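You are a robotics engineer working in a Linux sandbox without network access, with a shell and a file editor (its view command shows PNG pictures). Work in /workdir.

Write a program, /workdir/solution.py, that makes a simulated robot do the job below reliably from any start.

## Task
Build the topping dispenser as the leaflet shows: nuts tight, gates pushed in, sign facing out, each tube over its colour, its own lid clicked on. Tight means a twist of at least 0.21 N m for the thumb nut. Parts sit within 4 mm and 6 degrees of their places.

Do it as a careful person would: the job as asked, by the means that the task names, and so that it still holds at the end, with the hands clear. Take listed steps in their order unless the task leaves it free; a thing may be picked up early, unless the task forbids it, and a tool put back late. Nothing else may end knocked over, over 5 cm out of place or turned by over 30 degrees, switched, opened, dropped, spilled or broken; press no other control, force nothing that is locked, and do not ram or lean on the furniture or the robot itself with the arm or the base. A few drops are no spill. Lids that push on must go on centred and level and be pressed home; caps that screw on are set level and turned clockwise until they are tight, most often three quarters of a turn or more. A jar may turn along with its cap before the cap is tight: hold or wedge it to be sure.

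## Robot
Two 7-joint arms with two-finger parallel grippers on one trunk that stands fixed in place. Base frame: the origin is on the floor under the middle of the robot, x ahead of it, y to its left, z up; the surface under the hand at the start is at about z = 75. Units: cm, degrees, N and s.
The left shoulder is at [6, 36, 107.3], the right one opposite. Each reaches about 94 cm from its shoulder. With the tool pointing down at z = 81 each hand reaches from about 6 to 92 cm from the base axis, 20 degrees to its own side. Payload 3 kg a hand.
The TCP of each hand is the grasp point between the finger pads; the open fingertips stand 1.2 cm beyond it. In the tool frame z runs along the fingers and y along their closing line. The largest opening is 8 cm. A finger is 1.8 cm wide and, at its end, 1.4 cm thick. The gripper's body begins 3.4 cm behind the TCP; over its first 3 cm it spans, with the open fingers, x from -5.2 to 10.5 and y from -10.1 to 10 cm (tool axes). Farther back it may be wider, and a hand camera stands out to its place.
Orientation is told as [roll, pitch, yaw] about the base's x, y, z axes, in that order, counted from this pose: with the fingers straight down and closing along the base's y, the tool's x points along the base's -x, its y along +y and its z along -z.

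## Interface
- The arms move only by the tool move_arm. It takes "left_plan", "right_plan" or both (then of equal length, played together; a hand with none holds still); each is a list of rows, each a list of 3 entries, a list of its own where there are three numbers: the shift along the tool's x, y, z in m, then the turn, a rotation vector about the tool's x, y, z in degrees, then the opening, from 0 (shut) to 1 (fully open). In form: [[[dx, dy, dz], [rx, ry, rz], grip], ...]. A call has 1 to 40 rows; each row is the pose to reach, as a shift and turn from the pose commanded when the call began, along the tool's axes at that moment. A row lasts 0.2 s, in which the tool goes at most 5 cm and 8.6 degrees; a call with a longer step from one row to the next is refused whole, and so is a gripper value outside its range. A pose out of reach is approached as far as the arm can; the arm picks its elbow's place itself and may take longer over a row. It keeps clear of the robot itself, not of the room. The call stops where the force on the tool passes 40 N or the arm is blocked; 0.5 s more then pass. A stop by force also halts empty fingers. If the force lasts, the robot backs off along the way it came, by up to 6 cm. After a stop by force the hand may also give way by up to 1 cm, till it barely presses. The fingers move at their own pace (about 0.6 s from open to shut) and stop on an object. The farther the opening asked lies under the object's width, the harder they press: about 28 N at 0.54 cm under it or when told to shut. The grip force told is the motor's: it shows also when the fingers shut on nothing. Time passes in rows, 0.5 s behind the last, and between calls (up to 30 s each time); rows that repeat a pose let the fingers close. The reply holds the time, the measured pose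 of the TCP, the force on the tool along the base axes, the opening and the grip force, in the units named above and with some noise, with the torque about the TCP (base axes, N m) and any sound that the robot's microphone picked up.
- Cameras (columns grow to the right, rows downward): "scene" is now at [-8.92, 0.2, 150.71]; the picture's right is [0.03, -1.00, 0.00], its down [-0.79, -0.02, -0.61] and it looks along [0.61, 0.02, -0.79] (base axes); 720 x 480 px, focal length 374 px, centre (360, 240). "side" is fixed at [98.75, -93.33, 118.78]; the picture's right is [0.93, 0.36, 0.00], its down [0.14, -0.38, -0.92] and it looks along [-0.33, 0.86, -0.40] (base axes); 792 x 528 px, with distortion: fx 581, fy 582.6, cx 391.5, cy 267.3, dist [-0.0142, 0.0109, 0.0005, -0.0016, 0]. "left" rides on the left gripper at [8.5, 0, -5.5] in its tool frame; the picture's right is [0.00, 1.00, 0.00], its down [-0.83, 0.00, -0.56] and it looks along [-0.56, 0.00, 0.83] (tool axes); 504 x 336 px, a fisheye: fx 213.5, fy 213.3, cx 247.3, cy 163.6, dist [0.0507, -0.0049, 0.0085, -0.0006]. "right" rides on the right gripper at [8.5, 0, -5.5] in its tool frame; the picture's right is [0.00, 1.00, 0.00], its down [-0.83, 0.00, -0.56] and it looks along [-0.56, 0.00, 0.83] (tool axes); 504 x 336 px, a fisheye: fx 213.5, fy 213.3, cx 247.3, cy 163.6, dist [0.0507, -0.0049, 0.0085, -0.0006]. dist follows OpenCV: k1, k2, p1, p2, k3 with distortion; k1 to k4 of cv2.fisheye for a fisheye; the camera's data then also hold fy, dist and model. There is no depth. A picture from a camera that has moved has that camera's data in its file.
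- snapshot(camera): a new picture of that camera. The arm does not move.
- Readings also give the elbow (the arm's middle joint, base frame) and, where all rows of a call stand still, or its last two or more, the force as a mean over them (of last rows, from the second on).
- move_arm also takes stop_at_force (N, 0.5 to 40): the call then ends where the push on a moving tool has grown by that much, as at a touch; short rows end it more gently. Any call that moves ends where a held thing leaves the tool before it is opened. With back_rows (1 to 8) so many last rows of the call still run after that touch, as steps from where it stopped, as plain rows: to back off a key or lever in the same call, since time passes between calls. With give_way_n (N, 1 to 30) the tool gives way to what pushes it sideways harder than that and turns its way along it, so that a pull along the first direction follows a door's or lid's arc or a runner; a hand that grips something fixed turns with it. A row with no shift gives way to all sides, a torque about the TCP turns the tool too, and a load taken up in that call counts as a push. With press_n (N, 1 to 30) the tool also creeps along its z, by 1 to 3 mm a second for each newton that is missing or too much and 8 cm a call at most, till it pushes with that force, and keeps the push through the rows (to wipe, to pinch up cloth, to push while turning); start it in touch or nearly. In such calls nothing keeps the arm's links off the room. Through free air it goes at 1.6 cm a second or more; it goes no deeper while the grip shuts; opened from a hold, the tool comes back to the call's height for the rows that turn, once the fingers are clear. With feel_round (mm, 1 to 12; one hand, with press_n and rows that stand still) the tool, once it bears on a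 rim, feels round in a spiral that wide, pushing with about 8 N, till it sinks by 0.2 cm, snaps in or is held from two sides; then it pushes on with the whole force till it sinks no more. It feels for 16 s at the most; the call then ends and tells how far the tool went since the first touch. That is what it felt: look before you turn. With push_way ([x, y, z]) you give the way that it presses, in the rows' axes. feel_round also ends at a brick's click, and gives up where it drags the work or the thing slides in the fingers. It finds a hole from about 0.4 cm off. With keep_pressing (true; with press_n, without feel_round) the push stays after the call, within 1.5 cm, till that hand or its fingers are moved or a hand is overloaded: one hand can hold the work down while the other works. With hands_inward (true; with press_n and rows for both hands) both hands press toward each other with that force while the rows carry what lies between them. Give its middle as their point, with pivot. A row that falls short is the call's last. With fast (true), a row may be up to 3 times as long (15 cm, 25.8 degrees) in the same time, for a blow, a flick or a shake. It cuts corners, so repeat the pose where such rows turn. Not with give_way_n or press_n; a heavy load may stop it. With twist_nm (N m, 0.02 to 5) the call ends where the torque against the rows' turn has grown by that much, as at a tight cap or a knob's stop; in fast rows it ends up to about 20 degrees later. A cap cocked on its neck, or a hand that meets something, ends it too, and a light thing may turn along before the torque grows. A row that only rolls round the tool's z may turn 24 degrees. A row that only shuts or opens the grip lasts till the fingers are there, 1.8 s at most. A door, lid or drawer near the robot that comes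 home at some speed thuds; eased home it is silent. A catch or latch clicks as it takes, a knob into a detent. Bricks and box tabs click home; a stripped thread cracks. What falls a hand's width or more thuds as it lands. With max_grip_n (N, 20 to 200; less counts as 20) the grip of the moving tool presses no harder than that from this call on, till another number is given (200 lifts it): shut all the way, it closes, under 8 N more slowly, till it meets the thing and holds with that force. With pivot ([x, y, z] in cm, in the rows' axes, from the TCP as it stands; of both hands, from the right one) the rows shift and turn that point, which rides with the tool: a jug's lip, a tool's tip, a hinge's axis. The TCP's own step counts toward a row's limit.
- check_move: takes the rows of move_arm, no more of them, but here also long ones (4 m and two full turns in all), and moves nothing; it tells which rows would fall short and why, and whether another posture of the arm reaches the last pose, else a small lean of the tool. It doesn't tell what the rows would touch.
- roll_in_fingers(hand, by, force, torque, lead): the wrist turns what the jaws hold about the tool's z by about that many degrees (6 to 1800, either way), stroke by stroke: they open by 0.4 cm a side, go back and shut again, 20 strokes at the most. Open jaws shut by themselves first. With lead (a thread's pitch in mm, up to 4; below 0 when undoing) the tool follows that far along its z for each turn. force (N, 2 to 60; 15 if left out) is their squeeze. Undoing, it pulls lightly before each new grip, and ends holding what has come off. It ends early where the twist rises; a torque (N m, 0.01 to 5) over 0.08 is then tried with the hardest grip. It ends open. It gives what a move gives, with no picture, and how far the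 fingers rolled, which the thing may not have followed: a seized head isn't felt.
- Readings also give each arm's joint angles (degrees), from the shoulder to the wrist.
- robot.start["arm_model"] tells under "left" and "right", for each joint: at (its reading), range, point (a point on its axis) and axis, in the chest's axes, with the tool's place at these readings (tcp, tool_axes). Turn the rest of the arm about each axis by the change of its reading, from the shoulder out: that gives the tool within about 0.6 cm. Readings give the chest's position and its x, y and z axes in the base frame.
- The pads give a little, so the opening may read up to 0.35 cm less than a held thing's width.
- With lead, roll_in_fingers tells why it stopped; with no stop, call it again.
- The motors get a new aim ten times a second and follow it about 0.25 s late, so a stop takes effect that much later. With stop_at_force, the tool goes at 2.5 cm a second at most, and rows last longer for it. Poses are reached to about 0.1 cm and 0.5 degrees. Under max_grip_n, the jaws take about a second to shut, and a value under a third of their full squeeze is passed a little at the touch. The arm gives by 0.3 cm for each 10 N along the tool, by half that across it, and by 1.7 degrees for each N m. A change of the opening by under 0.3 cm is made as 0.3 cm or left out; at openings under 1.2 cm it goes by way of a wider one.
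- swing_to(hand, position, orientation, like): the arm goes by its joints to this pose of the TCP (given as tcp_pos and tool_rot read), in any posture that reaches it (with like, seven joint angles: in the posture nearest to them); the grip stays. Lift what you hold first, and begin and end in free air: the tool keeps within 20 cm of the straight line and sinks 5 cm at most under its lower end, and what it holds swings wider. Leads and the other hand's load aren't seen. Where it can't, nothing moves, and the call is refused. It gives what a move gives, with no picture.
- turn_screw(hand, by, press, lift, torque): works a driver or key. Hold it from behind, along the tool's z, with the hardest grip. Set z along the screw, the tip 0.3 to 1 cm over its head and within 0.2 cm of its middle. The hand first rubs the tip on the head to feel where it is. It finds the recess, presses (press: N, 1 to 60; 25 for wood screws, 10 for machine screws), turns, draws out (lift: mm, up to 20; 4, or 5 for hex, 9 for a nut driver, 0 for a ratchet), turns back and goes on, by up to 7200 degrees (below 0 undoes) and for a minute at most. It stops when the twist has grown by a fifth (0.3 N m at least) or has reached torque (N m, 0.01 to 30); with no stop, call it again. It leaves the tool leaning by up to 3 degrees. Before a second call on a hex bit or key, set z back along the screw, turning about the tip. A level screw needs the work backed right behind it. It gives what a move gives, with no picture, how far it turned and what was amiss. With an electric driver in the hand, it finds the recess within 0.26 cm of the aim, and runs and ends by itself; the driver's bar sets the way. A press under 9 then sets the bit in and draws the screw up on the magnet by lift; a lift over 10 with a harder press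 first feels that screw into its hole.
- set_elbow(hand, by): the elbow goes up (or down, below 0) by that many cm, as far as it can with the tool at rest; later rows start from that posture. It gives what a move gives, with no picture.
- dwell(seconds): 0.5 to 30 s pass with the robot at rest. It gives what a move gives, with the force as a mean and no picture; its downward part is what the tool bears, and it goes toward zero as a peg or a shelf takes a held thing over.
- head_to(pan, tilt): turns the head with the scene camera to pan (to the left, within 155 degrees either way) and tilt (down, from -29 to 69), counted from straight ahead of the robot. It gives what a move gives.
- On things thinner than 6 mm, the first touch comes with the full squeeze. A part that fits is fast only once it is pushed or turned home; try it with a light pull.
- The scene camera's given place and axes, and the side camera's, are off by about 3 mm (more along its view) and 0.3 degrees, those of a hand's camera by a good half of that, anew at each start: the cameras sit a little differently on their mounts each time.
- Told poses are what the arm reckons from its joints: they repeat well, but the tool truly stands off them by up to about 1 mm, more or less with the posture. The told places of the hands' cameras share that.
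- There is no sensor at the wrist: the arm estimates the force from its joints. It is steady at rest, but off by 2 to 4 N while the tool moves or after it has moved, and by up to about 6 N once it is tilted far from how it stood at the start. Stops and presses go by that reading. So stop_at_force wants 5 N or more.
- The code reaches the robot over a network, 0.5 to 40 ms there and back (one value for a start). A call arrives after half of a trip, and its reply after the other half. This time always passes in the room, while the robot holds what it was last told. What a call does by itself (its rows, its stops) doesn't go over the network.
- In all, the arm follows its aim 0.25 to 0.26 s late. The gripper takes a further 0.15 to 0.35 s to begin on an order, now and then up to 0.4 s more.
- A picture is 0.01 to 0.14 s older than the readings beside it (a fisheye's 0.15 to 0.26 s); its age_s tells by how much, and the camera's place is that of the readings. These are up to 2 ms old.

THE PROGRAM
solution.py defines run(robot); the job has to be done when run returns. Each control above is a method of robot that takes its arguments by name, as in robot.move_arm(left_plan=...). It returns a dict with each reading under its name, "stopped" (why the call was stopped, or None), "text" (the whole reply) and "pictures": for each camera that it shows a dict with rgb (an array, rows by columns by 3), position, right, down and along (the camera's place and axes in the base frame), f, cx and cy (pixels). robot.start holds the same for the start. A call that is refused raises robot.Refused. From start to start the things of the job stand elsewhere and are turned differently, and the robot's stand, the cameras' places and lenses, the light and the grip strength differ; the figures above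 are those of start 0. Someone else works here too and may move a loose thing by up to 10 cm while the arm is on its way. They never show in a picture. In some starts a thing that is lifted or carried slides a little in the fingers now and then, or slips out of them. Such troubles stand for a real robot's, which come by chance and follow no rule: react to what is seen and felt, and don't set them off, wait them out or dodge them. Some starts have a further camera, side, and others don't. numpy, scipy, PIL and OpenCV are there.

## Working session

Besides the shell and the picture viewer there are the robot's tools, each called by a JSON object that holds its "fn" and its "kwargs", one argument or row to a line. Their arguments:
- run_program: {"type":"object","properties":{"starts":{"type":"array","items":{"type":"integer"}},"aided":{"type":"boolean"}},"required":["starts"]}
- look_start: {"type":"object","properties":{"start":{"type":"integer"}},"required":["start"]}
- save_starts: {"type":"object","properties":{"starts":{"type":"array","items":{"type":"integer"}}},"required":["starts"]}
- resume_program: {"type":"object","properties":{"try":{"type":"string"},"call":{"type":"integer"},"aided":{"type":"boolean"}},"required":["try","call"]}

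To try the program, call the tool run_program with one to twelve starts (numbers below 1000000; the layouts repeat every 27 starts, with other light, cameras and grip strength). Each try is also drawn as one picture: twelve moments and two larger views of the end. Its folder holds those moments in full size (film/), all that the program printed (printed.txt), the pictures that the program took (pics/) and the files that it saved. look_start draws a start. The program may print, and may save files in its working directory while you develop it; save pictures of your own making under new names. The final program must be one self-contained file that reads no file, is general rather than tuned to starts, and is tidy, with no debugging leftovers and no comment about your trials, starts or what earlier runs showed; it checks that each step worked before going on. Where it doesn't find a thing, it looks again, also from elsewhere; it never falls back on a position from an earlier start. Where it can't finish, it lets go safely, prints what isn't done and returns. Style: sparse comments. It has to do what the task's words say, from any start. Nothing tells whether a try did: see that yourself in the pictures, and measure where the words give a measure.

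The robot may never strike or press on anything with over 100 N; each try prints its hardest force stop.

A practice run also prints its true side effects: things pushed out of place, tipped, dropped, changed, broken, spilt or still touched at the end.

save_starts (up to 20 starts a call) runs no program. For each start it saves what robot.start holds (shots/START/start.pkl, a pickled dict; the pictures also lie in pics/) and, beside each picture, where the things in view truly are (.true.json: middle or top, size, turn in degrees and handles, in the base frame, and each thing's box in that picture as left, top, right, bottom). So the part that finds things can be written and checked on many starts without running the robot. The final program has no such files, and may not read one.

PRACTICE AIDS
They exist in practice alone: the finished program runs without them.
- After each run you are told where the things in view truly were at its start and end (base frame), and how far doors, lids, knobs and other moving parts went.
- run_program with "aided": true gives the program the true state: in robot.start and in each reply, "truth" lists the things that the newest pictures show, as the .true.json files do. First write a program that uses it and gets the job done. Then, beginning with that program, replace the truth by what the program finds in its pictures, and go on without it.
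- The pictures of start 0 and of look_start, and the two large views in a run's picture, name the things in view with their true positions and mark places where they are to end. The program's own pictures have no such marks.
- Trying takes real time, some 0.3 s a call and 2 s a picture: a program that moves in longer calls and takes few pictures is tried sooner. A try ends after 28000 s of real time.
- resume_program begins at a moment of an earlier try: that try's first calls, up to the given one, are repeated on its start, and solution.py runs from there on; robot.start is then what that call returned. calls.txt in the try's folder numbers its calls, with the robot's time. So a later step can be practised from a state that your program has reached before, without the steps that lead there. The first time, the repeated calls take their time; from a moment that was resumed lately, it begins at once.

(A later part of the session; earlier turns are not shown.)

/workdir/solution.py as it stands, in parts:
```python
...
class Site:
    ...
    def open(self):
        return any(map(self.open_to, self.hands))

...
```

```bash
cd /workdir && sed -n 64,458p src/60_plan.py; sed -n '/def holder_move/,$p' src/60_plan.py
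```

```text
@lru_cache(maxsize=8192)
def tool_on_part(grip, yaw, pitch):
    return turn(*grip.slant) @ pointing_down(grip.centre, yaw, pitch)


def tips_at(point, yaw, pitch):
    return pointing_down(point, yaw, pitch) @ shift(0.9 * np.sign(pitch), 0, -FINGERTIP)


class Site:
    """A pose in which a part is taken or put, with the best tool pose there for each way of holding it."""

    def __init__(self, rig, thing, pose, most_lean=60, ignored=(), foreseen=(), makeshift=False):
        self.rig, self.part, self.most_lean = rig, Thing(thing.kind, pose), most_lean
        self.things = [rig.bench.wall, *rig.bench.others(thing, *rig.bench.riders(thing), *ignored), *foreseen]
        self.hands, self.run_up, self.exact = rig.hands, [np.zeros(3)], False
        self.grips = makeshift_grips(self.part) if makeshift else thing.kind.grips
        if pose is thing.pose and any(other.kind in SMALL and thing.bears(other) for other in self.things):
            self.grips = ()
        self.turns = pose @ np.array(thing.kind.symmetries[:1 if makeshift else None])
        self.stance = lru_cache(maxsize=None)(self.stance)

    def strain(self, hand, tool, spare=0.4):
        if lean_of(tool) > self.most_lean + 3 or hand not in self.hands:
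            return np.inf
        joints, slack = hand.posture(tool)[:2]
        if joints[0] > MOST_INWARD or slack < spare or (slack := min(slack, hand.slack(raised(tool, 12)))) < spare:
            return np.inf
        failures = [angle for distance, angle in (apart(pose, tool) for pose in hand.failures) if distance < 3]
        if len(failures) > 2:
            return np.inf
        return ((lean_of(tool) / 20) ** 2 + 1.5 / (slack + 0.5) + abs(joints[6]) / 400
                + max(-hand.side * tool[1, 3], 0) / 20 + sum(1 + 5 * ramp(angle, 90, 0) for angle in failures))

    def crowding(self, hand, tool, gap):
        own = hand.balls(tool, gap)
        if over_table(own) < 0.1 or (not hand.load and self.rig.rooms(own, [self.part])[0] < 0.1):
            return np.inf
        if self.rig.rooms(np.vstack([own[::9], own[-ARM_BALLS:]]), self.things).min() < 0.35:
            return np.inf
        own = np.vstack([own + (*offset, 0) for offset in self.run_up])
        rooms = self.rig.rooms(own, self.things)
        other = self.rig.other(hand)
        if rooms.min() < 0.35 or self.rig.arms_apart({hand: raised(tool, 20), other: other.rest}) < 2:
            return np.inf
        if not self.rig.free_above(own, [thing for thing in self.things if thing.centre[2] > tool[2, 3]], 0.2):
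            return np.inf
        above = np.vstack([coarse(own) + (0, 0, height, 0) for height in range(0, 26, 3)])
        approach = self.rig.rooms(above, self.rig.bench.every(LEAFLET)).min()
        return np.inf if approach < -0.2 else (np.maximum(2 - rooms, 0) ** 2).sum() + (3 - approach) ** 2 / 2

    def effort(self, hand, tool):
        """What it costs to have the shut fingers in a pose."""
        strain = self.strain(hand, tool, 0.05)
        return strain + self.crowding(hand, tool, 0) if strain < np.inf else strain

    def stance(self, hand, grip, yaw, pitch):
        best = np.inf, None
        if not grip.pitches[0] <= pitch <= grip.pitches[1] or (grip.rough and self.exact):
            return best
        tools = self.turns @ tool_on_part(grip, yaw, pitch)
        tools = tools[tools[:, 2, 2] < -np.cos(np.radians(self.most_lean + 3))]
        for strain, k in sorted((self.strain(hand, tool, 0.05 if grip.rough else 0.4), k) for k, tool in enumerate(tools)):
            if strain >= best[0]:
                break
            cost = strain + self.crowding(hand, tools[k], grip.width + grip.play)
            if cost < best[0]:
                best = cost, tools[k]
        return best

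    def open_to(self, hand):
        return any(self.stance(hand, grip, yaw, pitch)[1] is not None
                   for pitch in PITCHES for grip in self.grips for yaw in grip.yaws)

    def open(self):
        return any(map(self.open_to, self.hands))

    def takers(self):
        return list(filter(self.open_to, self.hands))


def post_of(stand, side):
    return apply(stand, (side * POST_X, ROW_Y, POST_GRIP_Z))


def post_travel(start, goal):
    return sum(np.linalg.norm(post_of(goal, side) - post_of(start, side)) for side in SIDES)


def swivelled(pose, pivot, angle):
    return shift(*pivot) @ turn(z=angle) @ shift(*-pivot) @ pose


def heel_of(stand, side):
    """The point about which the stand turns while its other end is lifted."""
    return apply(stand, (side * 16.8, 0, POST_GRIP_Z))


def towed(stand, side, goal):
    """The stand's poses as a post is drawn straight till that end is where it is in the goal."""
    way, poses = np.zeros(3), [stand]
    for _ in range(3):
        way += heel_of(goal, side) - heel_of(poses[-1], side)
        poses, count = [stand], int(np.linalg.norm(way)) + 1
        for _ in range(count):
            post = post_of(poses[-1], side)
            lever = post - heel_of(poses[-1], -side)
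            spin = np.cross(lever, way / count)[2] / (lever @ lever)
            poses.append(shift(*way / count) @ swivelled(poses[-1], post, np.degrees(spin)))
    return poses


def swung(stand, side, goal):
    """The stand's poses as a post is led round the far end till the stand is turned like the goal."""
    angle = wrapped(yaw_of(goal) - yaw_of(stand))
    return [swivelled(stand, heel_of(stand, -side), part) for part in np.linspace(0, angle, int(abs(angle) / 2) + 2)]


@dataclass
class Draw:
    """One move of the stand by the post on one side."""
    course: callable
    side: int
    start: np.ndarray
    goal: np.ndarray

    @cached_property
    def poses(self):
        return self.course(self.start, self.side, self.goal)


def passed_by(draws):
    return [pose for draw in draws for pose in draw.poses]


class Planner:
    """Chooses grasps, stopovers and the stand's place. It moves nothing."""

    def __init__(self, rig):
        self.rig, self.bench = rig, rig.bench
        self.dispenser, self.holder_home = Thing(BUILT, self.bench.the(STAND).pose), None
        self.stand_tries, self.sign_tries = [], []

    def site(self, thing, pose=None, most_lean=60, **company):
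        return Site(self.rig, thing, thing.pose if pose is None else pose, most_lean, **company)

    def imagined(self, things):
        """A planner for a bench with other things on it."""
        rig = copy.copy(self.rig)
        rig.bench = copy.copy(self.bench)
        rig.bench.things = things
        return Planner(rig)

    def finished(self, stand, outline=BUILT):
        return self.imagined([*self.bench.every(*FURNITURE), Thing(STAND, stand), Thing(outline, stand)])

    def shut_in(self, thing, outline):
        """Whether a loose part can be got at now, but not once the dispenser has grown to this outline."""
        later = self.finished(self.dispenser.pose, STAND if thing.kind is CUP else outline)
        return not later.site(thing, None, 50).open() and self.site(thing, ignored=self.bench.loose).open()

    def target(self, thing, seat):
        site = self.site(thing, seat.pose(), 20)
        site.exact = True
        if seat.gripping:
            seat.hands = site.hands = seat.hands or self.pushers(thing, seat)
            site.run_up = np.outer(spread(-seat.depth - 1, 0, 2.1), seat.way)
        return site

    def pushers(self, thing, seat):
        """The hands that can push a part into its seat while the other one holds the stand."""
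        grip, hands = thing.kind.grips[0], []
        for hand in self.rig.hands:
            tool = max((seat.pose() @ pointing_down(grip.centre, yaw) for yaw in grip.yaws), key=hand.slack)
            if any(True for _ in self.braces(self.rig.other(hand), seat, inverse(tool) @ seat.pose(), 1.3)):
                hands.append(hand)
        return hands or self.rig.hands

    def grasp(self, source, target):
        best = None
        for pitch, grip, hand in itertools.product(PITCHES, source.grips, self.rig.hands):
            least_lean = 0 if any(grip.slant) else abs(abs(pitch) - tilt_of(target.part.pose))
            for yaw in grip.yaws:
                bound = (best.cost if best else 1000) - grip.cost
                if least_lean <= target.most_lean + 3 and (least_lean / 20) ** 2 < bound:
                    first, take = source.stance(hand, grip, yaw, pitch)
                    second, put = target.stance(hand, grip, yaw, pitch) if first < bound else (np.inf, None)
                    if first + second < bound:
                        best = Grasp(first + second + grip.cost, hand, grip, inverse(source.part.pose) @ take,
                                     inverse(put) @ target.part.pose, target.part.pose)
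        return best

    def can_carry(self, thing, grasp):
        start, end, other = thing.pose @ grasp.take, grasp.goal @ inverse(grasp.hold), self.rig.other(grasp.hand)
        return self.rig.stops(grasp.hand, raised(start, 2), raised(end, 6), thing, grasp.hold, {other: other.rest})

    def resting_places(self, thing, rest, near, reserved=(), teams=()):
        """Free poses on the table that a hand of each team reaches."""
        kind = self.bench.whole(thing)
        things = [self.bench.wall, *self.bench.others(thing, *self.bench.riders(thing)), *reserved]
        for point in self.bench.free_spots(thing, near, reserved, 3 if tilt_of(rest) < 1 else 6):
            if all(any(hand.slack(pointing_down(point + 4 * UP)) > 0.5 for hand in team) for team in teams):
                for yaw in range(0, max(kind.period, 1) if tilt_of(rest) < 1 else 360, 30):
                    pose = shift(*point) @ turn(z=yaw) @ rest
                    skin = apply(pose, thinned(kind.shape.skin, 150))
                    if on_table(self.bench.table, skin, 4) and self.rig.rooms(balls(skin, 0.01), things).min() > 1.5:
                        yield pose

    def upendings(self, thing, pose):
        """Grasps that bring an overturned part on end in the air, with its top toward the other hand."""
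        source = self.site(thing, pose)
        for hand, height, x, y in itertools.product(source.takers(), (3, 8, 14), (71, 66, 76), (0, -7, 7)):
            site = self.site(thing, shift(x, y, TABLE_Z + height) @ turn(z=90 * hand.side) @ thing.kind.resting(turn(y=-90)))
            site.hands = [hand]
            if self.rig.rooms(balls(site.part.surface(300), 0.01), site.things).min() > 2:
                yield from filter(None, [self.grasp(source, site)])

    def handover(self, thing):
        """The grasps of a hand that brings an overturned part on end and of the other one that takes it there."""
        for first in self.upendings(thing, thing.pose):
            site = self.site(thing, first.goal)
            site.hands, site.grips = [self.rig.other(first.hand)], OFF_CENTRE
            site.turns = site.turns[[int(inverse(first.hold)[0, 3] > 0)]]  # the half that the first hand leaves free
            upright = self.site(thing, shift(*first.goal[:2, 3], TABLE_Z) @ turn(z=90), ignored=self.bench.things)
            if self.can_carry(thing, first) and (second := self.grasp(site, upright)):
                return first, second
        return None, None

    def righting(self, thing, pose):
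        """The first of the moves that set a tipped part upright where it lies."""
        if thing.kind.long and tilt_of(pose) > 130:
            return next(self.upendings(thing, pose), None)
        site = self.site(thing, pose)
        for goal in thing.kind.less_tipped(pose):
            last = tilt_of(thing.kind.settled(goal)) < 20
            grasp = self.grasp(site, self.site(thing, goal, ignored=self.bench.loose if last else ()))
            if grasp and (last or self.righting(thing, thing.kind.settled(goal))):
                return grasp
        return None

    def stopover(self, thing, target=None, reserved=(), makeshift=False):
        """A move to a place on the table from which the target is in reach, or where the part can be righted."""
        source, kind = self.site(thing, makeshift=makeshift), thing.kind
        teams = [site.takers() for site in (source, target) if site]
        near = [thing.centre, target.part.centre if target else (55, thing.centre[1], TABLE_Z)]
        if tilt_of(thing.pose) > 20:
            near += [(55, thing.centre[1] / 2, TABLE_Z)]
        foreseen = [] if target else [self.dispenser]
        tilt = tilt_of(thing.pose)
        rests = [turn(*tilt_axis(pose) * tilt_of(pose)) for pose in kind.less_tipped(thing.pose)]
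        rests += [way for way in kind.tipped if abs(tilt_of(way) - tilt) <= 20]
        for rest in [kind.resting(rest) for rest in rests if tilt - tilt_of(rest) < (75 if makeshift else 105)]:
            options = []
            for count, pose in zip(range(500), self.resting_places(thing, rest, near, reserved, teams)):
                site = self.site(thing, pose, foreseen=foreseen)
                first = second = self.grasp(source, site)
                if first and tilt_of(kind.settled(pose)) > 40:
                    second = self.righting(thing, kind.settled(pose))
                elif first and target and tilt_of(thing.pose) < 20:
                    second = self.grasp(site, target)
                if second:
                    options.append((first.cost + second.cost + 0.1 * len(options), first))
                if len(options) >= max(6 - count // 15, 1):
                    break
            if options:
                return min(options, key=lambda option: option[0])[1]
        return None if makeshift else self.stopover(thing, target, reserved, True)

    def vacancy(self, thing, reserved):
        """A place for a large part, and the fewest small ones that have to leave it."""
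        loose, source, options = self.bench.loose, self.site(thing), []
        bare = self.imagined(self.bench.others(*loose))
        for pose in bare.resting_places(thing, np.eye(4), [thing.centre], reserved, [source.takers()]):
            place = Thing(thing.kind, pose)
            options.append((place, [other for other in loose if place.distance(other.surface(40)).min() < 2]))
        for place, tenants in sorted(options, key=lambda option: len(option[1])):
            if self.grasp(source, self.site(thing, place.pose, ignored=tenants, foreseen=[self.dispenser])):
                return place, tenants
        raise Trouble(f"there is no place to put the {thing.kind.name} aside")

    def parking(self, hand):
        """A free place on the table for a hand's load as it is held."""
        thing = hand.load
        rests = [np.eye(4), *map(thing.kind.resting, thing.kind.tipped)]
        for rest in sorted(rests, key=lambda rest: lean_of(rest @ inverse(hand.hold))):
            for pose in itertools.islice(self.resting_places(thing, rest, [thing.centre], teams=[[hand]]), 400):
                for symmetry in thing.kind.symmetries:
                    site, tool = self.site(thing, pose @ symmetry), pose @ symmetry @ inverse(hand.hold)
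                    if site.strain(hand, tool) < np.inf and site.crowding(hand, raised(tool, 0.3), hand.gap + 1) < 5:
                        return pose @ symmetry
        raise Trouble(f"there is no place to put the {thing.kind.name} down")

    def crowders(self, thing):
        """The fewest neighbours that have to go before a thing can be taken, small ones if they will do."""
        for kinds, makeshift in itertools.product((SMALL, (*SMALL, TRAY, BRIDGE, HOLDER)), (False, True)):
            near = sorted((other for other in self.bench.every(*kinds) if other is not thing and not other.parent),
                          key=lambda other: thing.distance(other.surface(60)).min())
            if self.site(thing, ignored=near, makeshift=makeshift).open():
                for group in (group for count in range(4) for group in itertools.combinations(near[:5], count)):
                    if self.site(thing, ignored=group, makeshift=makeshift).open():
                        return group
        return ()

    def ways_out(self, thing):
        """Straight slides that bring a part to where it can be taken, the shortest first."""
        skin, things, ways = thing.surface(150) + 0.1 * UP, self.site(thing).things, []
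        least = np.minimum(self.rig.rooms(balls(skin, 0.01), things), 0) - 0.4
        edges = [yaw_of(other.pose) for other in things if other.kind not in SMALL and other.distance(skin).min() < 2]
        for yaw in [*range(0, 360, 20), *(edge + k * 90 for edge in edges for k in range(4))]:
            for way in np.outer(range(1, 31), turn(z=yaw)[:3, 0]):
                if (self.rig.rooms(balls(skin + way, 0.01), things) < least).any():
                    break
                if (round(np.linalg.norm(way)) % 4 == 0 and on_table(self.bench.table, skin + way, 4)
                        and self.site(thing, shift(*way) @ thing.pose, 45).open()):
                    ways.append(way)
                    break
        return sorted(ways, key=np.linalg.norm)

    def stroke(self, thing):
        """The best stroke that brings a part on toward a place where it can be taken, or None."""
        skin, strokes = thing.surface(), []
        top = skin[skin[:, 2] > skin[:, 2].max() - 0.1]

        @lru_cache(maxsize=None)
        def starts(*point):
            tools = [tips_at(point, yaw, pitch) for yaw in range(0, 360, 15) for pitch in PITCHES if abs(pitch) < 55]
            site = self.site(thing)
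            options = [(site.effort(hand, tool), hand, tool) for hand, tool in itertools.product(self.rig.hands, tools)]
            return sorted((option for option in options if option[0] < np.inf), key=lambda option: option[0])

        def along(way, point, extra):
            sites = {share: self.site(thing, shift(*share * way) @ thing.pose) for share in (1, 0.67, 0.33)}
            for cost, hand, tool in starts(*point):
                for share, site in sites.items():
                    cost += cost < np.inf and site.effort(hand, shift(*share * way) @ tool) / 3
                if cost < np.inf:
                    yield Stroke(cost + extra, hand, tool, way, point[2] > top[:, 2].max())

        for count, whole in enumerate(self.ways_out(thing)):
            ahead, length = unit(whole), np.linalg.norm(whole)
            rear = thing.centre - (((thing.centre - skin) @ ahead).max() + 1.9) * ahead
            points = [] if thing.kind.long else [((*rear[:2], skin[:, 2].min() + 0.5), 0)]
            points += [(top[cdist([thing.centre + step * ahead], top).argmin()] + 0.3 * UP, 3 + step) for step in (0, 1.6)]
            for point, extra in points:
                strokes += itertools.islice(along(ahead * min(length, 8), point, extra + length / 2), 4)
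            if strokes and count >= 3:
                break
        return min(strokes, key=lambda stroke: stroke.cost, default=None)

    def braces(self, hand, seat, hold, least_room):
        """Poses in which a hand's fingertips bear on the dispenser, clear of the other hand as it fills a seat."""
        rig, stand = self.rig, self.bench.the(STAND).pose
        start, end = [seat.pose(short) @ inverse(hold) for short in (seat.depth + 1.5, -0.5)]
        push = [raised(start, 6), start, *between(start, end, 3.6, 5), raised(end, 4)]
        pusher = np.vstack([coarse(rig.other(hand).balls(tool, 5)) for tool in push])
        middle, things, options = apply(inverse(stand), end[:3, 3])[0], [self.bench.wall, *self.bench.things], []
        for (x, y, z, cost), side, yaw, pitch in itertools.product(BRACES, SIDES, range(0, 360, 30), range(-60, 61, 15)):
            tool = stand @ tips_at((side * x, y, z), yaw, pitch)
            if min(hand.slack(tool), hand.slack(raised(tool, 8))) > 1 and abs(side * x - middle) > 3:
                own = np.vstack([coarse(hand.balls(raised(tool, height), BRACE_GAP)) for height in (0, 3)])
                if (room := min(clearance(own, pusher), 4)) > least_room:
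                    lever = 3 * (abs(side * x - middle) > 16)
                    options.append((cost + lever + 6 / room + (pitch / 45) ** 2 + 1 / hand.slack(tool), tool))
        for _, tool in sorted(options, key=lambda option: option[0]):
            own = hand.balls(raised(tool, 0.4), BRACE_GAP)
            if min(over_table(own), *rig.rooms(own, things)) > 0.9 and rig.free_above(own, things, 0.6):
                yield tool

    def sign_team(self, stand, wider=0.0):
        """The tools in the sign's frame as the backs of two open fingers press on its ends, clear of the bridge."""
        ends = {hand: hand.side * np.sign(stand[1, 0]) for hand in self.rig.hands}
        return {hand: pointing_down((end * (SIGN_SPAN + wider), -1.25, 2.75), 90 - end * SIGN_SPLAY, -SIGN_LEAN)
                for hand, end in ends.items()}

    def stand_slack(self, stand):
        """The least reach that the arms have to spare in the steps, with the stand in this pose."""
        slack = min(hand.slack(raised(stand @ IN_CLIPS @ offset, height))
                    for hand, offset in self.sign_team(stand).items() for height in (0, 8))
        for x, z in itertools.product((-POST_X, 0, POST_X), (4, 30)):
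            if slack > 0:
                tool = pointing_down(apply(stand, (x, 0, z)))
                slack = min(slack, max(hand.slack(tool) for hand in self.rig.hands) - 2)
        return slack

    def in_reach(self, stand, room):
        """Whether the hands have reach and room to spare for building on a stand in this pose."""
        if self.stand_slack(stand) < room + 0.3:
            return False
        tools = {hand: stand @ IN_CLIPS @ offset for hand, offset in self.sign_team(stand).items()}
        own = np.vstack([hand.balls(tool, FULLY_OPEN) for hand, tool in tools.items()])
        things = [self.bench.wall, *self.bench.every(LEAFLET, RACK)]
        turning = np.vstack([circle(*post_of(stand, side) + 7 * UP, 10.8, 2)[:, :3] for side in SIDES])
        return (self.rig.rooms(np.vstack([own, balls(turning, 0.1)]), things).min() > room
                and self.rig.arms_apart(tools) > 1 + room)

    def holder_move(self, *rooms):
        """A move of the holder that brings the sign within reach of both hands, with as much room as can be."""
        holder, stand = self.bench.the(HOLDER), self.bench.the(STAND).pose
        source, sign = self.site(holder), inverse(holder.pose) @ self.bench.the(SIGN).pose
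        skin, dead_ends = thinned(self.bench.whole(holder).shape.skin, 150), []
        turns = [turn(z=90 * np.sign(stand[1, 0]) + yaw) for yaw in sorted(range(-40, 41, 8), key=abs)]
        points = [point for point in self.bench.free_spots(holder, [holder.centre], (), 1.5)
                  if all(np.linalg.norm(point - hand.shoulder) < 95 for hand in self.rig.hands)]
        for room, point, rotation in itertools.product(rooms if source.open() else (), points, turns):
            pose = shift(*point) @ rotation
            if (all(np.linalg.norm(point - end) > 2 * room for end in dead_ends) and self.sign_in_reach(pose @ sign, room)
                    and self.rig.rooms(balls(apply(pose, skin), 0.01), source.things).min() > 1
                    and (grasp := self.grasp(source, self.site(holder, pose)))):
                if self.sign_way(pose @ sign) and self.can_carry(holder, grasp):
                    return grasp
                dead_ends.append(point)
        return None
```

```bash
cd /workdir && for f in src/*.py; do grep -v '#DEV$' $f | awk -v f=${f:4:2} 'length($0)>120{print f": "$0}'; done; grep -n -A6 "def flanks" src/*.py
```

```text
20:         return [self.resting(turn(x=tilt) @ turn(z=spin)) for tilt in range(step, (180 if self.tipped else most) + 1, step)
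20:                *[Grip((x, 0, 0.72), 5.6, (0, 180), x + 3, pitches=(0, 0), rough=True, slant=(180, 0, 0)) for x in (0, 4)],
20:              (Grip((0, 0, 5.5), 4.1, range(0, 180, 15), pitches=(0, 0)), Grip((0, 0, 5.72), 4.1, range(0, 180, 15), 0.3),
30:                 cv2.fillConvexPoly(claims, cv2.convexHull(self.project(thing.surface(300)).astype(np.int32)), (0, 0, 0.35))
30:         alike = np.linalg.norm(claims[..., :2], axis=2) if normals is None else np.abs((claims[..., :2] * normals).sum(2))
30:     changes = np.random.default_rng(0).normal(0, scatter, (starts, len(free))) * np.linspace(0, 1, starts)[:, None] ** 0.5
30:     rounds = (reach, [3, 2, 1.2][:2 + (starts > 1)], starts, 1), (6, [1.8, 1.2, 0.9], 1 + starts // 6, 0.2), (4, [1, 0.7], 1, 0)
30:         pose = nudged(pose, axes @ settle(matches, moved, np.array(sigma, float), difference(pose, guess) @ axes, *options))
40:         if np.linalg.norm(eye - (rib, 0, 0)) < min(30, 2 * abs(eye[2])) and view.sees(np.vstack(points), blockers).all():
45:         met = (max(depth - 0.3, 0) for depth in depths if any(other.distance(skin - depth * UP).min() < -0.1 for other in others))
45:                        if thing.kind.deck and np.linalg.norm((thing.surface() - centre)[:, :2], axis=1).min() < reach - 3}
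45:         found = [each for deck in decks for rest in kind.propped for each in sweep.proposals(kind, raised(rest, deck), 2, centre, 5)]
50:     parts += [balls([(0, 0, z) for z in (-13, -17, -21, -25)], 5), balls([(-5, 5 * side, -12.6) for side in SIDES], 2.5)]
50:             self.lowest = TABLE_Z + load.kind.lift + max(hang, np.ptp(apply(start, skins[0])[:, 2]) - 0.3 if len(team) == 1 else 0)
50:                 across = through([up[-1], *[self.ceiling(pose, height) for pose in track[:-1]], down[0]], 4.2 * pace, 7.5 * pace)
50:         height = next((low for low in lower if self.slack(low) > self.least_slack and self.room(low) > need), pose)[2, 3]
50:         ways = [self.sagging(level[:1] + bulged(track, share * aside)) for share in BULGES if track and top > self.lowest + 2]
50:         return next((sum(way, []) for way in sorted(ways, key=lambda way: self.hazard(sum(way, []))) if self.free(*way)), path)
50:         rooms = [self.rooms(hand.balls(pose, 0, arm)[-ARM_BALLS:], self.bench.tall).min() for pose, arm in zip(path, arms)]
50:                 and self.rooms(hand.balls(hand.pose, 0)[-ARM_BALLS:], [self.bench.wall, *self.bench.things]).min() > 0.5):
60: PITCHES = [0] + [side * angle for angle in (10, 15, 20, 30, 38, 41, 45, 52, 60, 75, 90, 105, 120, 130, 150) for side in SIDES]
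60:     """Where a part belongs on its parent, how deep it goes in along which of its axes, and how much of that is stiff."""
60:         for strain, k in sorted((self.strain(hand, tool, 0.05 if grip.rough else 0.4), k) for k, tool in enumerate(tools)):
60:             site = self.site(thing, shift(x, y, TABLE_Z + height) @ turn(z=90 * hand.side) @ thing.kind.resting(turn(y=-90)))
60:             points += [(top[cdist([thing.centre + step * ahead], top).argmin()] + 0.3 * UP, 3 + step) for step in (0, 1.6)]
60:         for (x, y, z, cost), side, yaw, pitch in itertools.product(BRACES, SIDES, range(0, 360, 30), range(-60, 61, 15)):
60:         """A hand and its path that lead a post through a draw, closing along the drag, which is most along the stand."""
60:         drags = [way + 3 * (way @ pose[:3, 0]) * pose[:3, 0] for way, pose in zip(np.gradient(posts, axis=0), draw.poses)]
60:                 cost = length + sum(45 if thing.kind is HOLDER else 5 + 2 * thing.kind.shape.radius for thing in blocking)
60:         ways = [[draw] for draw in tows + swings(stand)] + [[tow, swing] for tow in tows for swing in swings(tow.poses[-1])]
60:         yield from sorted(ways, key=lambda way: 40 * len(way) + min(post_travel(way[-1].poses[-1], goal) for goal in goals))
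60:                 and all(self.rig.rooms(hand.balls(tool, FULLY_OPEN), things).min() > room for hand, tool in tools.items())
60:                 and all(self.rig.free_above(hand.balls(tool, FULLY_OPEN), things, 0.7 * room) for hand, tool in tools.items()))
60:         return {hand: raised(pose @ offset, 4) for hand, offset in self.sign_team(self.bench.the(STAND).pose, 1).items()}
60:                 and rig.route(self.sign_team(stand), raised(start, 2), raised(stand @ IN_CLIPS, 3), self.bench.the(SIGN))
60:             if (all(np.linalg.norm(point - end) > 2 * room for end in dead_ends) and self.sign_in_reach(pose @ sign, room)
70:         guesses = [swivelled(thing.pose, thing.centre, yaw) for yaw in ((0, 30, 60) if kind.twins and sigma is ON_TABLE else (0,))]
70:         """Looks at a thing's last place, then at likely places round it and all over the table, till it is clearly seen.
70:         if best.score < (SURE if astray else np.interp(np.linalg.norm(best.centre - visited[0]), (0.5, 2.5), (FAINT, SEEN))):
70:         return [other for other in self.bench.loose if other is not thing and np.linalg.norm(other.centre - thing.centre) < reach]
70:         return any(guess.score > thing.score + 0.08 and np.linalg.norm(guess.centre - Thing(kind, thing.pose).centre) > 0.7
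70:             taker.load, taker.hold, taker.grip, giver.load = thing, inverse(taker.pose) @ thing.pose, grasps[1].grip, None
70:                 self.rig.play({hand: [hand.pose] * 8}, press_n=force, keep_pressing=True, push_way=(way @ hand.pose[:3, :3]).tolist())
70:         for short in np.r_[np.arange(start - 0.5, mouth - 0.5, -0.25), spread(-0.5, min(start, mouth - 0.3), 0.5)[-2::-1]]:
70:         """Winds the wrist back and rolls a nut by one stroke, clear of the joint's limits. Tells whether it is tight."""
70:             if seen.score > POSSIBLE and distance < 0.5 + proud / 2 and angle < 8 and (sway < 0.6 or thing.kind not in LARGE):
90:         self.rig.play({hand: [nudged(hand.pose, change * k / 8) for k in range(1, 9)] for hand, change in changes.items()},
90:             spare = [each for each in self.bench.every(kind) if not each.parent and each.flavour in (None, FLAVOURS[place + 1])]
src/10_geometry.py:165:    def flanks(self, eye, step):
src/10_geometry.py-166-        return []
src/10_geometry.py-167-
src/10_geometry.py-168-    def skin(self, step):
src/10_geometry.py-169-        marks = [spread(low, high, step) for low, high in zip(self.low, self.high)]
src/10_geometry.py-170-        grid = np.stack(np.meshgrid(*marks), -1).reshape(-1, 3)
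src/10_geometry.py-171-        return grid[np.abs(self.distance(grid)) < 1e-6]
--
src/10_geometry.py:205:    def flanks(self, eye, step):
src/10_geometry.py-206-        offset = eye[:2] - self.at
src/10_geometry.py-207-        slope = (self.radii[1] - self.radii[0]) / (self.z[1] - self.z[0])
src/10_geometry.py-208-        cosine = (self.radii[0] + slope * (eye[2] - self.z[0])) / (np.hypot(*offset) + 1e-9)
src/10_geometry.py-209-        if abs(cosine) > 0.9:
src/10_geometry.py-210-            return []
src/10_geometry.py-211-        angles = np.arctan2(offset[1], offset[0]) + np.arccos(cosine) * np.array([-1, 1])
```

```bash
cd /workdir && cp solution.py /tmp/before.py && cat > /tmp/wrap.py <<'EOF'
"""Breaks lines over 120 columns at the shallowest bracket level; continuation aligned with the bracket."""
import glob,io,tokenize
LIM=120
def once(text):
    lines=text.splitlines(True); stack=[]; cands={}; prev=None
    for t in tokenize.generate_tokens(io.StringIO(text).readline):
        r,c=t.start; L=lines[r-1] if r<=len(lines) else ''
        if len(L.rstrip('\n'))>LIM and not L.rstrip().endswith('#DEV') and stack and prev and prev.end[0]==r:
            kind={'for':0,'if':1,'and':0.5,'or':0.5,'else':3}.get(t.string) if t.type==tokenize.NAME else None
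            if kind is None and prev.string==',': kind=1.5
            if kind is not None and c<=LIM+1 and stack[-1]+len(L.rstrip('\n'))-c<=LIM:
                cands.setdefault(r,[]).append((len(stack)*2+kind,-c,stack[-1]))
        if t.type==tokenize.OP and t.string in '([{': stack.append(c+1)
        elif t.type==tokenize.OP and t.string in ')]}': stack.pop()
        prev=t
    if not cands: return None
    r=min(cands); _,c,ind=min(cands[r]); L=lines[r-1]
    lines[r-1]=L[:-c].rstrip()+'\n'+' '*ind+L[-c:]; print(lines[r-1],end='')
    return ''.join(lines)
for f in sorted(glob.glob('/workdir/src/*.py')):
    text=open(f).read()
    while (n:=once(text)): text=n
    open(f,'w').write(text)
EOF
python /tmp/wrap.py; echo ------; for f in src/*.py; do grep -v '#DEV$' $f | awk -v f=${f:4:2} 'length($0)>120{print f": "$0}'; done
```

```text
< truncated: earlier output is in /tmp/bash_jobs.1000/9a5811815c1c/stdout >
 15), 0.3),
              
             (Grip((0, 0, 5.5), 4.1, range(0, 180, 15), pitches=(0, 0)), Grip((0, 0, 5.72), 4.1, range(0, 180, 15), 0.3),
              
             (Grip((0, 0, 5.5), 4.1, range(0, 180, 15), pitches=(0, 0)), Grip((0, 0, 5.72), 4.1, range(0, 180, 15), 0.3),
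              
             (Grip((0, 0, 5.5), 4.1, range(0, 180, 15), pitches=(0, 0)), Grip((0, 0, 5.72), 4.1, range(0, 180, 15), 0.3),
              
             (Grip((0, 0, 5.5), 4.1, range(0, 180, 15), pitches=(0, 0)), Grip((0, 0, 5.72), 4.1, range(0, 180, 15), 0.3),
              
             (Grip((0, 0, 5.5), 4.1, range(0, 180, 15), pitches=(0, 0)), Grip((0, 0, 5.72), 4.1, range(0, 180, 15), 0.3),
              
             (Grip((0, 0, 5.5), 4.1, range(0, 180, 15), pitches=(0, 0)), Grip((0, 0, 5.72), 4.1, range(0, 180, 15), 0.3),
              
             (Grip((0, 0, 5.5), 4.1, range(0, 180, 15), pitches=(0, 0)), Grip((0, 0, 5.72), 4.1, range(0, 180, 15), 0.3),
              
             (Grip((0, 0, 5.5), 4.1, range(0, 180, 15), pitches=(0, 0)), Grip((0, 0, 5.72), 4.1, range(0, 180, 15), 0.3),
              
             (Grip((0, 0, 5.5), 4.1, range(0, 180, 15), pitches=(0, 0)), Grip((0, 0, 5.72), 4.1, range(0, 180, 15), 0.3),
              
             (Grip((0, 0, 5.5), 4.1, range(0, 180, 15), pitches=(0, 0)), Grip((0, 0, 5.72), 4.1, range(0, 180, 15), 0.3),
              
             (Grip((0, 0, 5.5), 4.1, range(0, 180, 15), pitches=(0, 0)), Grip((0, 0, 5.72), 4.1, range(0, 180, 15), 0.3),
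              
             (Grip((0, 0, 5.5), 4.1, range(0, 180, 15), pitches=(0, 0)), Grip((0, 0, 5.72), 4.1, range(0, 180, 15), 0.3),
              
             (Grip((0, 0, 5.5), 4.1, range(0, 180, 15), pitches=(0, 0)), Grip((0, 0, 5.72), 4.1, range(0, 180, 15), 0.3),
              
             (Grip((0, 0, 5.5), 4.1, range(0, 180, 15), pitches=(0, 0)), Grip((0, 0, 5.72), 4.1, range(0, 180, 15), 0.3),
              
             (Grip((0, 0, 5.5), 4.1, range(0, 180, 15), pitches=(0, 0)), Grip((0, 0, 5.72), 4.1, range(0, 180, 15), 0.3),
              
             (Grip((0, 0, 5.5), 4.1, range(0, 180, 15), pitches=(0, 0)), Grip((0, 0, 5.72), 4.1, range(0, 180, 15), 0.3),
              
             (Grip((0, 0, 5.5), 4.1, range(0, 180, 15), pitches=(0, 0)), Grip((0, 0, 5.72), 4.1, range(0, 180, 15), 0.3),
              
             (Grip((0, 0, 5.5), 4.1, range(0, 180, 15), pitches=(0, 0)), Grip((0, 0, 5.72), 4.1, range(0, 180, 15), 0.3),
              
             (Grip((0, 0, 5.5), 4.1, range(0, 180, 15), pitches=(0, 0)), Grip((0, 0, 5.72), 4.1, range(0, 180, 15), 0.3),
              
             (Grip((0, 0, 5.5), 4.1, range(0, 180, 15), pitches=(0, 0)), Grip((0, 0, 5.72), 4.1, range(0, 180, 15), 0.3),
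              
             (Grip((0, 0, 5.5), 4.1, range(0, 180, 15), pitches=(0, 0)), Grip((0, 0, 5.72), 4.1, range(0, 180, 15), 0.3),
              
             (Grip((0, 0, 5.5), 4.1, range(0, 180, 15), pitches=(0, 0)), Grip((0, 0, 5.72), 4.1, range(0, 180, 15), 0.3),
              
             (Grip((0, 0, 5.5), 4.1, range(0, 180, 15), pitches=(0, 0)), Grip((0, 0, 5.72), 4.1, range(0, 180, 15), 0.3),
              
             (Grip((0, 0, 5.5), 4.1, range(0, 180, 15), pitches=(0, 0)), Grip((0, 0, 5.72), 4.1, range(0, 180, 15), 0.3),
              
             (Grip((0, 0, 5.5), 4.1, range(0, 180, 15), pitches=(0, 0)), Grip((0, 0, 5.72), 4.1, range(0, 180, 15), 0.3),
              
             (Grip((0, 0, 5.5), 4.1, range(0, 180, 15), pitches=(0, 0)), Grip((0, 0, 5.72), 4.1, range(0, 180, 15), 0.3),
              
             (Grip((0, 0, 5.5), 4.1, range(0, 180, 15), pitches=(0, 0)), Grip((0, 0, 5.72), 4.1, range(0, 180, 15), 0.3),
              
             (Grip((0, 0, 5.5), 4.1, range(0, 180, 15), pitches=(0, 0)), Grip((0, 0, 5.72), 4.1, range(0, 180, 15), 0.3),
              
             (Grip((0, 0, 5.5), 4.1, range(0, 180, 15), pitches=(0, 0)), Grip((0, 0, 5.72), 4.1, range(0, 180, 15), 0.3),
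              
Still running in the background as job /tmp/bash_jobs.1000/9a5811815c1c (pid 17051).
```

```bash
kill -- -$(cat /tmp/bash_jobs.1000/9a5811815c1c/pid); cd /workdir && wc -l src/* && sed -i "s/if kind is None and prev.string==',': kind=1.5/if kind is None and prev.string==',' and t.type not in (tokenize.NL,tokenize.COMMENT): kind=1.5/" /tmp/wrap.py && timeout 20 python /tmp/wrap.py | head -120; echo ------; for f in src/*.py; do grep -v '#DEV$' $f | awk -v f=${f:4:2} 'length($0)>120{print f": "$0}'; done
```

```text
   310 src/10_geometry.py
   269 src/20_parts.py
   300 src/30_view.py
   228 src/40_find.py
   142 src/45_bench.py
   435 src/50_arm.py
   575 src/60_plan.py
   617 src/70_handle.py
   293 src/90_run.py
  3169 total
        return [self.resting(turn(x=tilt) @ turn(z=spin))
                for tilt in range(step, (180 if self.tipped else most) + 1, step)
               *[Grip((x, 0, 0.72), 5.6, (0, 180), x + 3, pitches=(0, 0), rough=True, slant=(180, 0, 0))
                 for x in (0, 4)],
             (Grip((0, 0, 5.5), 4.1, range(0, 180, 15), pitches=(0, 0)),
              Grip((0, 0, 5.72), 4.1, range(0, 180, 15), 0.3),
                cv2.fillConvexPoly(claims, cv2.convexHull(self.project(thing.surface(300)).astype(np.int32)),
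                                   (0, 0, 0.35))
        alike = np.linalg.norm(claims[..., :2],
                               axis=2) if normals is None else np.abs((claims[..., :2] * normals).sum(2))
    changes = np.random.default_rng(0).normal(0, scatter, (starts, len(free))) * np.linspace(0, 1, starts)[:,
                                                                                                           None] ** 0.5
    rounds = (reach, [3, 2, 1.2][:2 + (starts > 1)], starts, 1), (6, [1.8, 1.2, 0.9], 1 + starts // 6,
                                                                  0.2), (4, [1, 0.7], 1, 0)
        pose = nudged(pose,
                      axes @ settle(matches, moved, np.array(sigma, float), difference(pose, guess) @ axes, *options))
        if np.linalg.norm(eye - (rib, 0, 0)) < min(30, 2 * abs(eye[2])) and view.sees(np.vstack(points),
                                                                                      blockers).all():
        met = (max(depth - 0.3, 0)
               for depth in depths if any(other.distance(skin - depth * UP).min() < -0.1 for other in others))
                       if thing.kind.deck
                       and np.linalg.norm((thing.surface() - centre)[:, :2], axis=1).min() < reach - 3}
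        found = [each for deck in decks for rest in kind.propped
                 for each in sweep.proposals(kind, raised(rest, deck), 2, centre, 5)]
    parts += [balls([(0, 0, z) for z in (-13, -17, -21, -25)], 5),
              balls([(-5, 5 * side, -12.6) for side in SIDES], 2.5)]
            self.lowest = TABLE_Z + load.kind.lift + max(hang, np.ptp(apply(start, skins[0])[:, 2]) - 0.3
                                                         if len(team) == 1 else 0)
                across = through([up[-1], *[self.ceiling(pose, height) for pose in track[:-1]], down[0]], 4.2 * pace,
                                 7.5 * pace)
        height = next((low for low in lower if self.slack(low) > self.least_slack and self.room(low) > need), pose)[2,
                                                                                                                    3]
        ways = [self.sagging(level[:1] + bulged(track, share * aside))
                for share in BULGES if track and top > self.lowest + 2]
        return next((sum(way, [])
                     for way in sorted(ways, key=lambda way: self.hazard(sum(way, []))) if self.free(*way)), path)
        rooms = [self.rooms(hand.balls(pose, 0, arm)[-ARM_BALLS:], self.bench.tall).min()
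                 for pose, arm in zip(path, arms)]
                and self.rooms(hand.balls(hand.pose, 0)[-ARM_BALLS:],
                               [self.bench.wall, *self.bench.things]).min() > 0.5):
PITCHES = [0] + [side * angle for angle in (10, 15, 20, 30, 38, 41, 45, 52, 60, 75, 90, 105, 120, 130, 150)
                 for side in SIDES]
        for strain, k in sorted((self.strain(hand, tool, 0.05 if grip.rough else 0.4), k)
                                for k, tool in enumerate(tools)):
            site = self.site(thing,
                             shift(x, y, TABLE_Z + height) @ turn(z=90 * hand.side) @ thing.kind.resting(turn(y=-90)))
            points += [(top[cdist([thing.centre + step * ahead], top).argmin()] + 0.3 * UP, 3 + step)
                       for step in (0, 1.6)]
        for (x, y, z, cost), side, yaw, pitch in itertools.product(BRACES, SIDES, range(0, 360, 30),
                                                                   range(-60, 61, 15)):
        drags = [way + 3 * (way @ pose[:3, 0]) * pose[:3, 0]
                 for way, pose in zip(np.gradient(posts, axis=0), draw.poses)]
                cost = length + sum(45 if thing.kind is HOLDER else 5 + 2 * thing.kind.shape.radius
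                                    for thing in blocking)
        ways = [[draw] for draw in tows + swings(stand)] + [[tow, swing] for tow in tows
                                                            for swing in swings(tow.poses[-1])]
        yield from sorted(ways,
                          key=lambda way: 40 * len(way) + min(post_travel(way[-1].poses[-1], goal) for goal in goals))
                and all(self.rig.rooms(hand.balls(tool, FULLY_OPEN), things).min() > room
                        for hand, tool in tools.items())
                and all(self.rig.free_above(hand.balls(tool, FULLY_OPEN), things, 0.7 * room)
                        for hand, tool in tools.items()))
        return {hand: raised(pose @ offset, 4)
                for hand, offset in self.sign_team(self.bench.the(STAND).pose, 1).items()}
                and rig.route(self.sign_team(stand), raised(start, 2), raised(stand @ IN_CLIPS, 3),
                              self.bench.the(SIGN))
            if (all(np.linalg.norm(point - end) > 2 * room for end in dead_ends)
                and self.sign_in_reach(pose @ sign, room)
        guesses = [swivelled(thing.pose, thing.centre, yaw)
                   for yaw in ((0, 30, 60) if kind.twins and sigma is ON_TABLE else (0,))]
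        if best.score < (SURE
                         if astray else np.interp(np.linalg.norm(best.centre - visited[0]), (0.5, 2.5), (FAINT, SEEN))):
        return [other for other in self.bench.loose if other is not thing
                and np.linalg.norm(other.centre - thing.centre) < reach]
        return any(guess.score > thing.score + 0.08
                   and np.linalg.norm(guess.centre - Thing(kind, thing.pose).centre) > 0.7
                self.rig.play({hand: [hand.pose] * 8}, press_n=force, keep_pressing=True,
                              push_way=(way @ hand.pose[:3, :3]).tolist())
        for short in np.r_[np.arange(start - 0.5, mouth - 0.5, -0.25),
                           spread(-0.5, min(start, mouth - 0.3), 0.5)[-2::-1]]:
            if seen.score > POSSIBLE and distance < 0.5 + proud / 2 and angle < 8 and (sway < 0.6
                                                                                       or thing.kind not in LARGE):
        self.rig.play({hand: [nudged(hand.pose, change * k / 8) for k in range(1, 9)]
                       for hand, change in changes.items()},
            spare = [each for each in self.bench.every(kind) if not each.parent
                     and each.flavour in (None, FLAVOURS[place + 1])]
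------
60:     """Where a part belongs on its parent, how deep it goes in along which of its axes, and how much of that is stiff."""
60:         """A hand and its path that lead a post through a draw, closing along the drag, which is most along the stand."""
70:         """Looks at a thing's last place, then at likely places round it and all over the table, till it is clearly seen.
70:             taker.load, taker.hold, taker.grip, giver.load = thing, inverse(taker.pose) @ thing.pose, grasps[1].grip, None
70:         """Winds the wrist back and rolls a nut by one stroke, clear of the joint's limits. Tells whether it is tight."""
```

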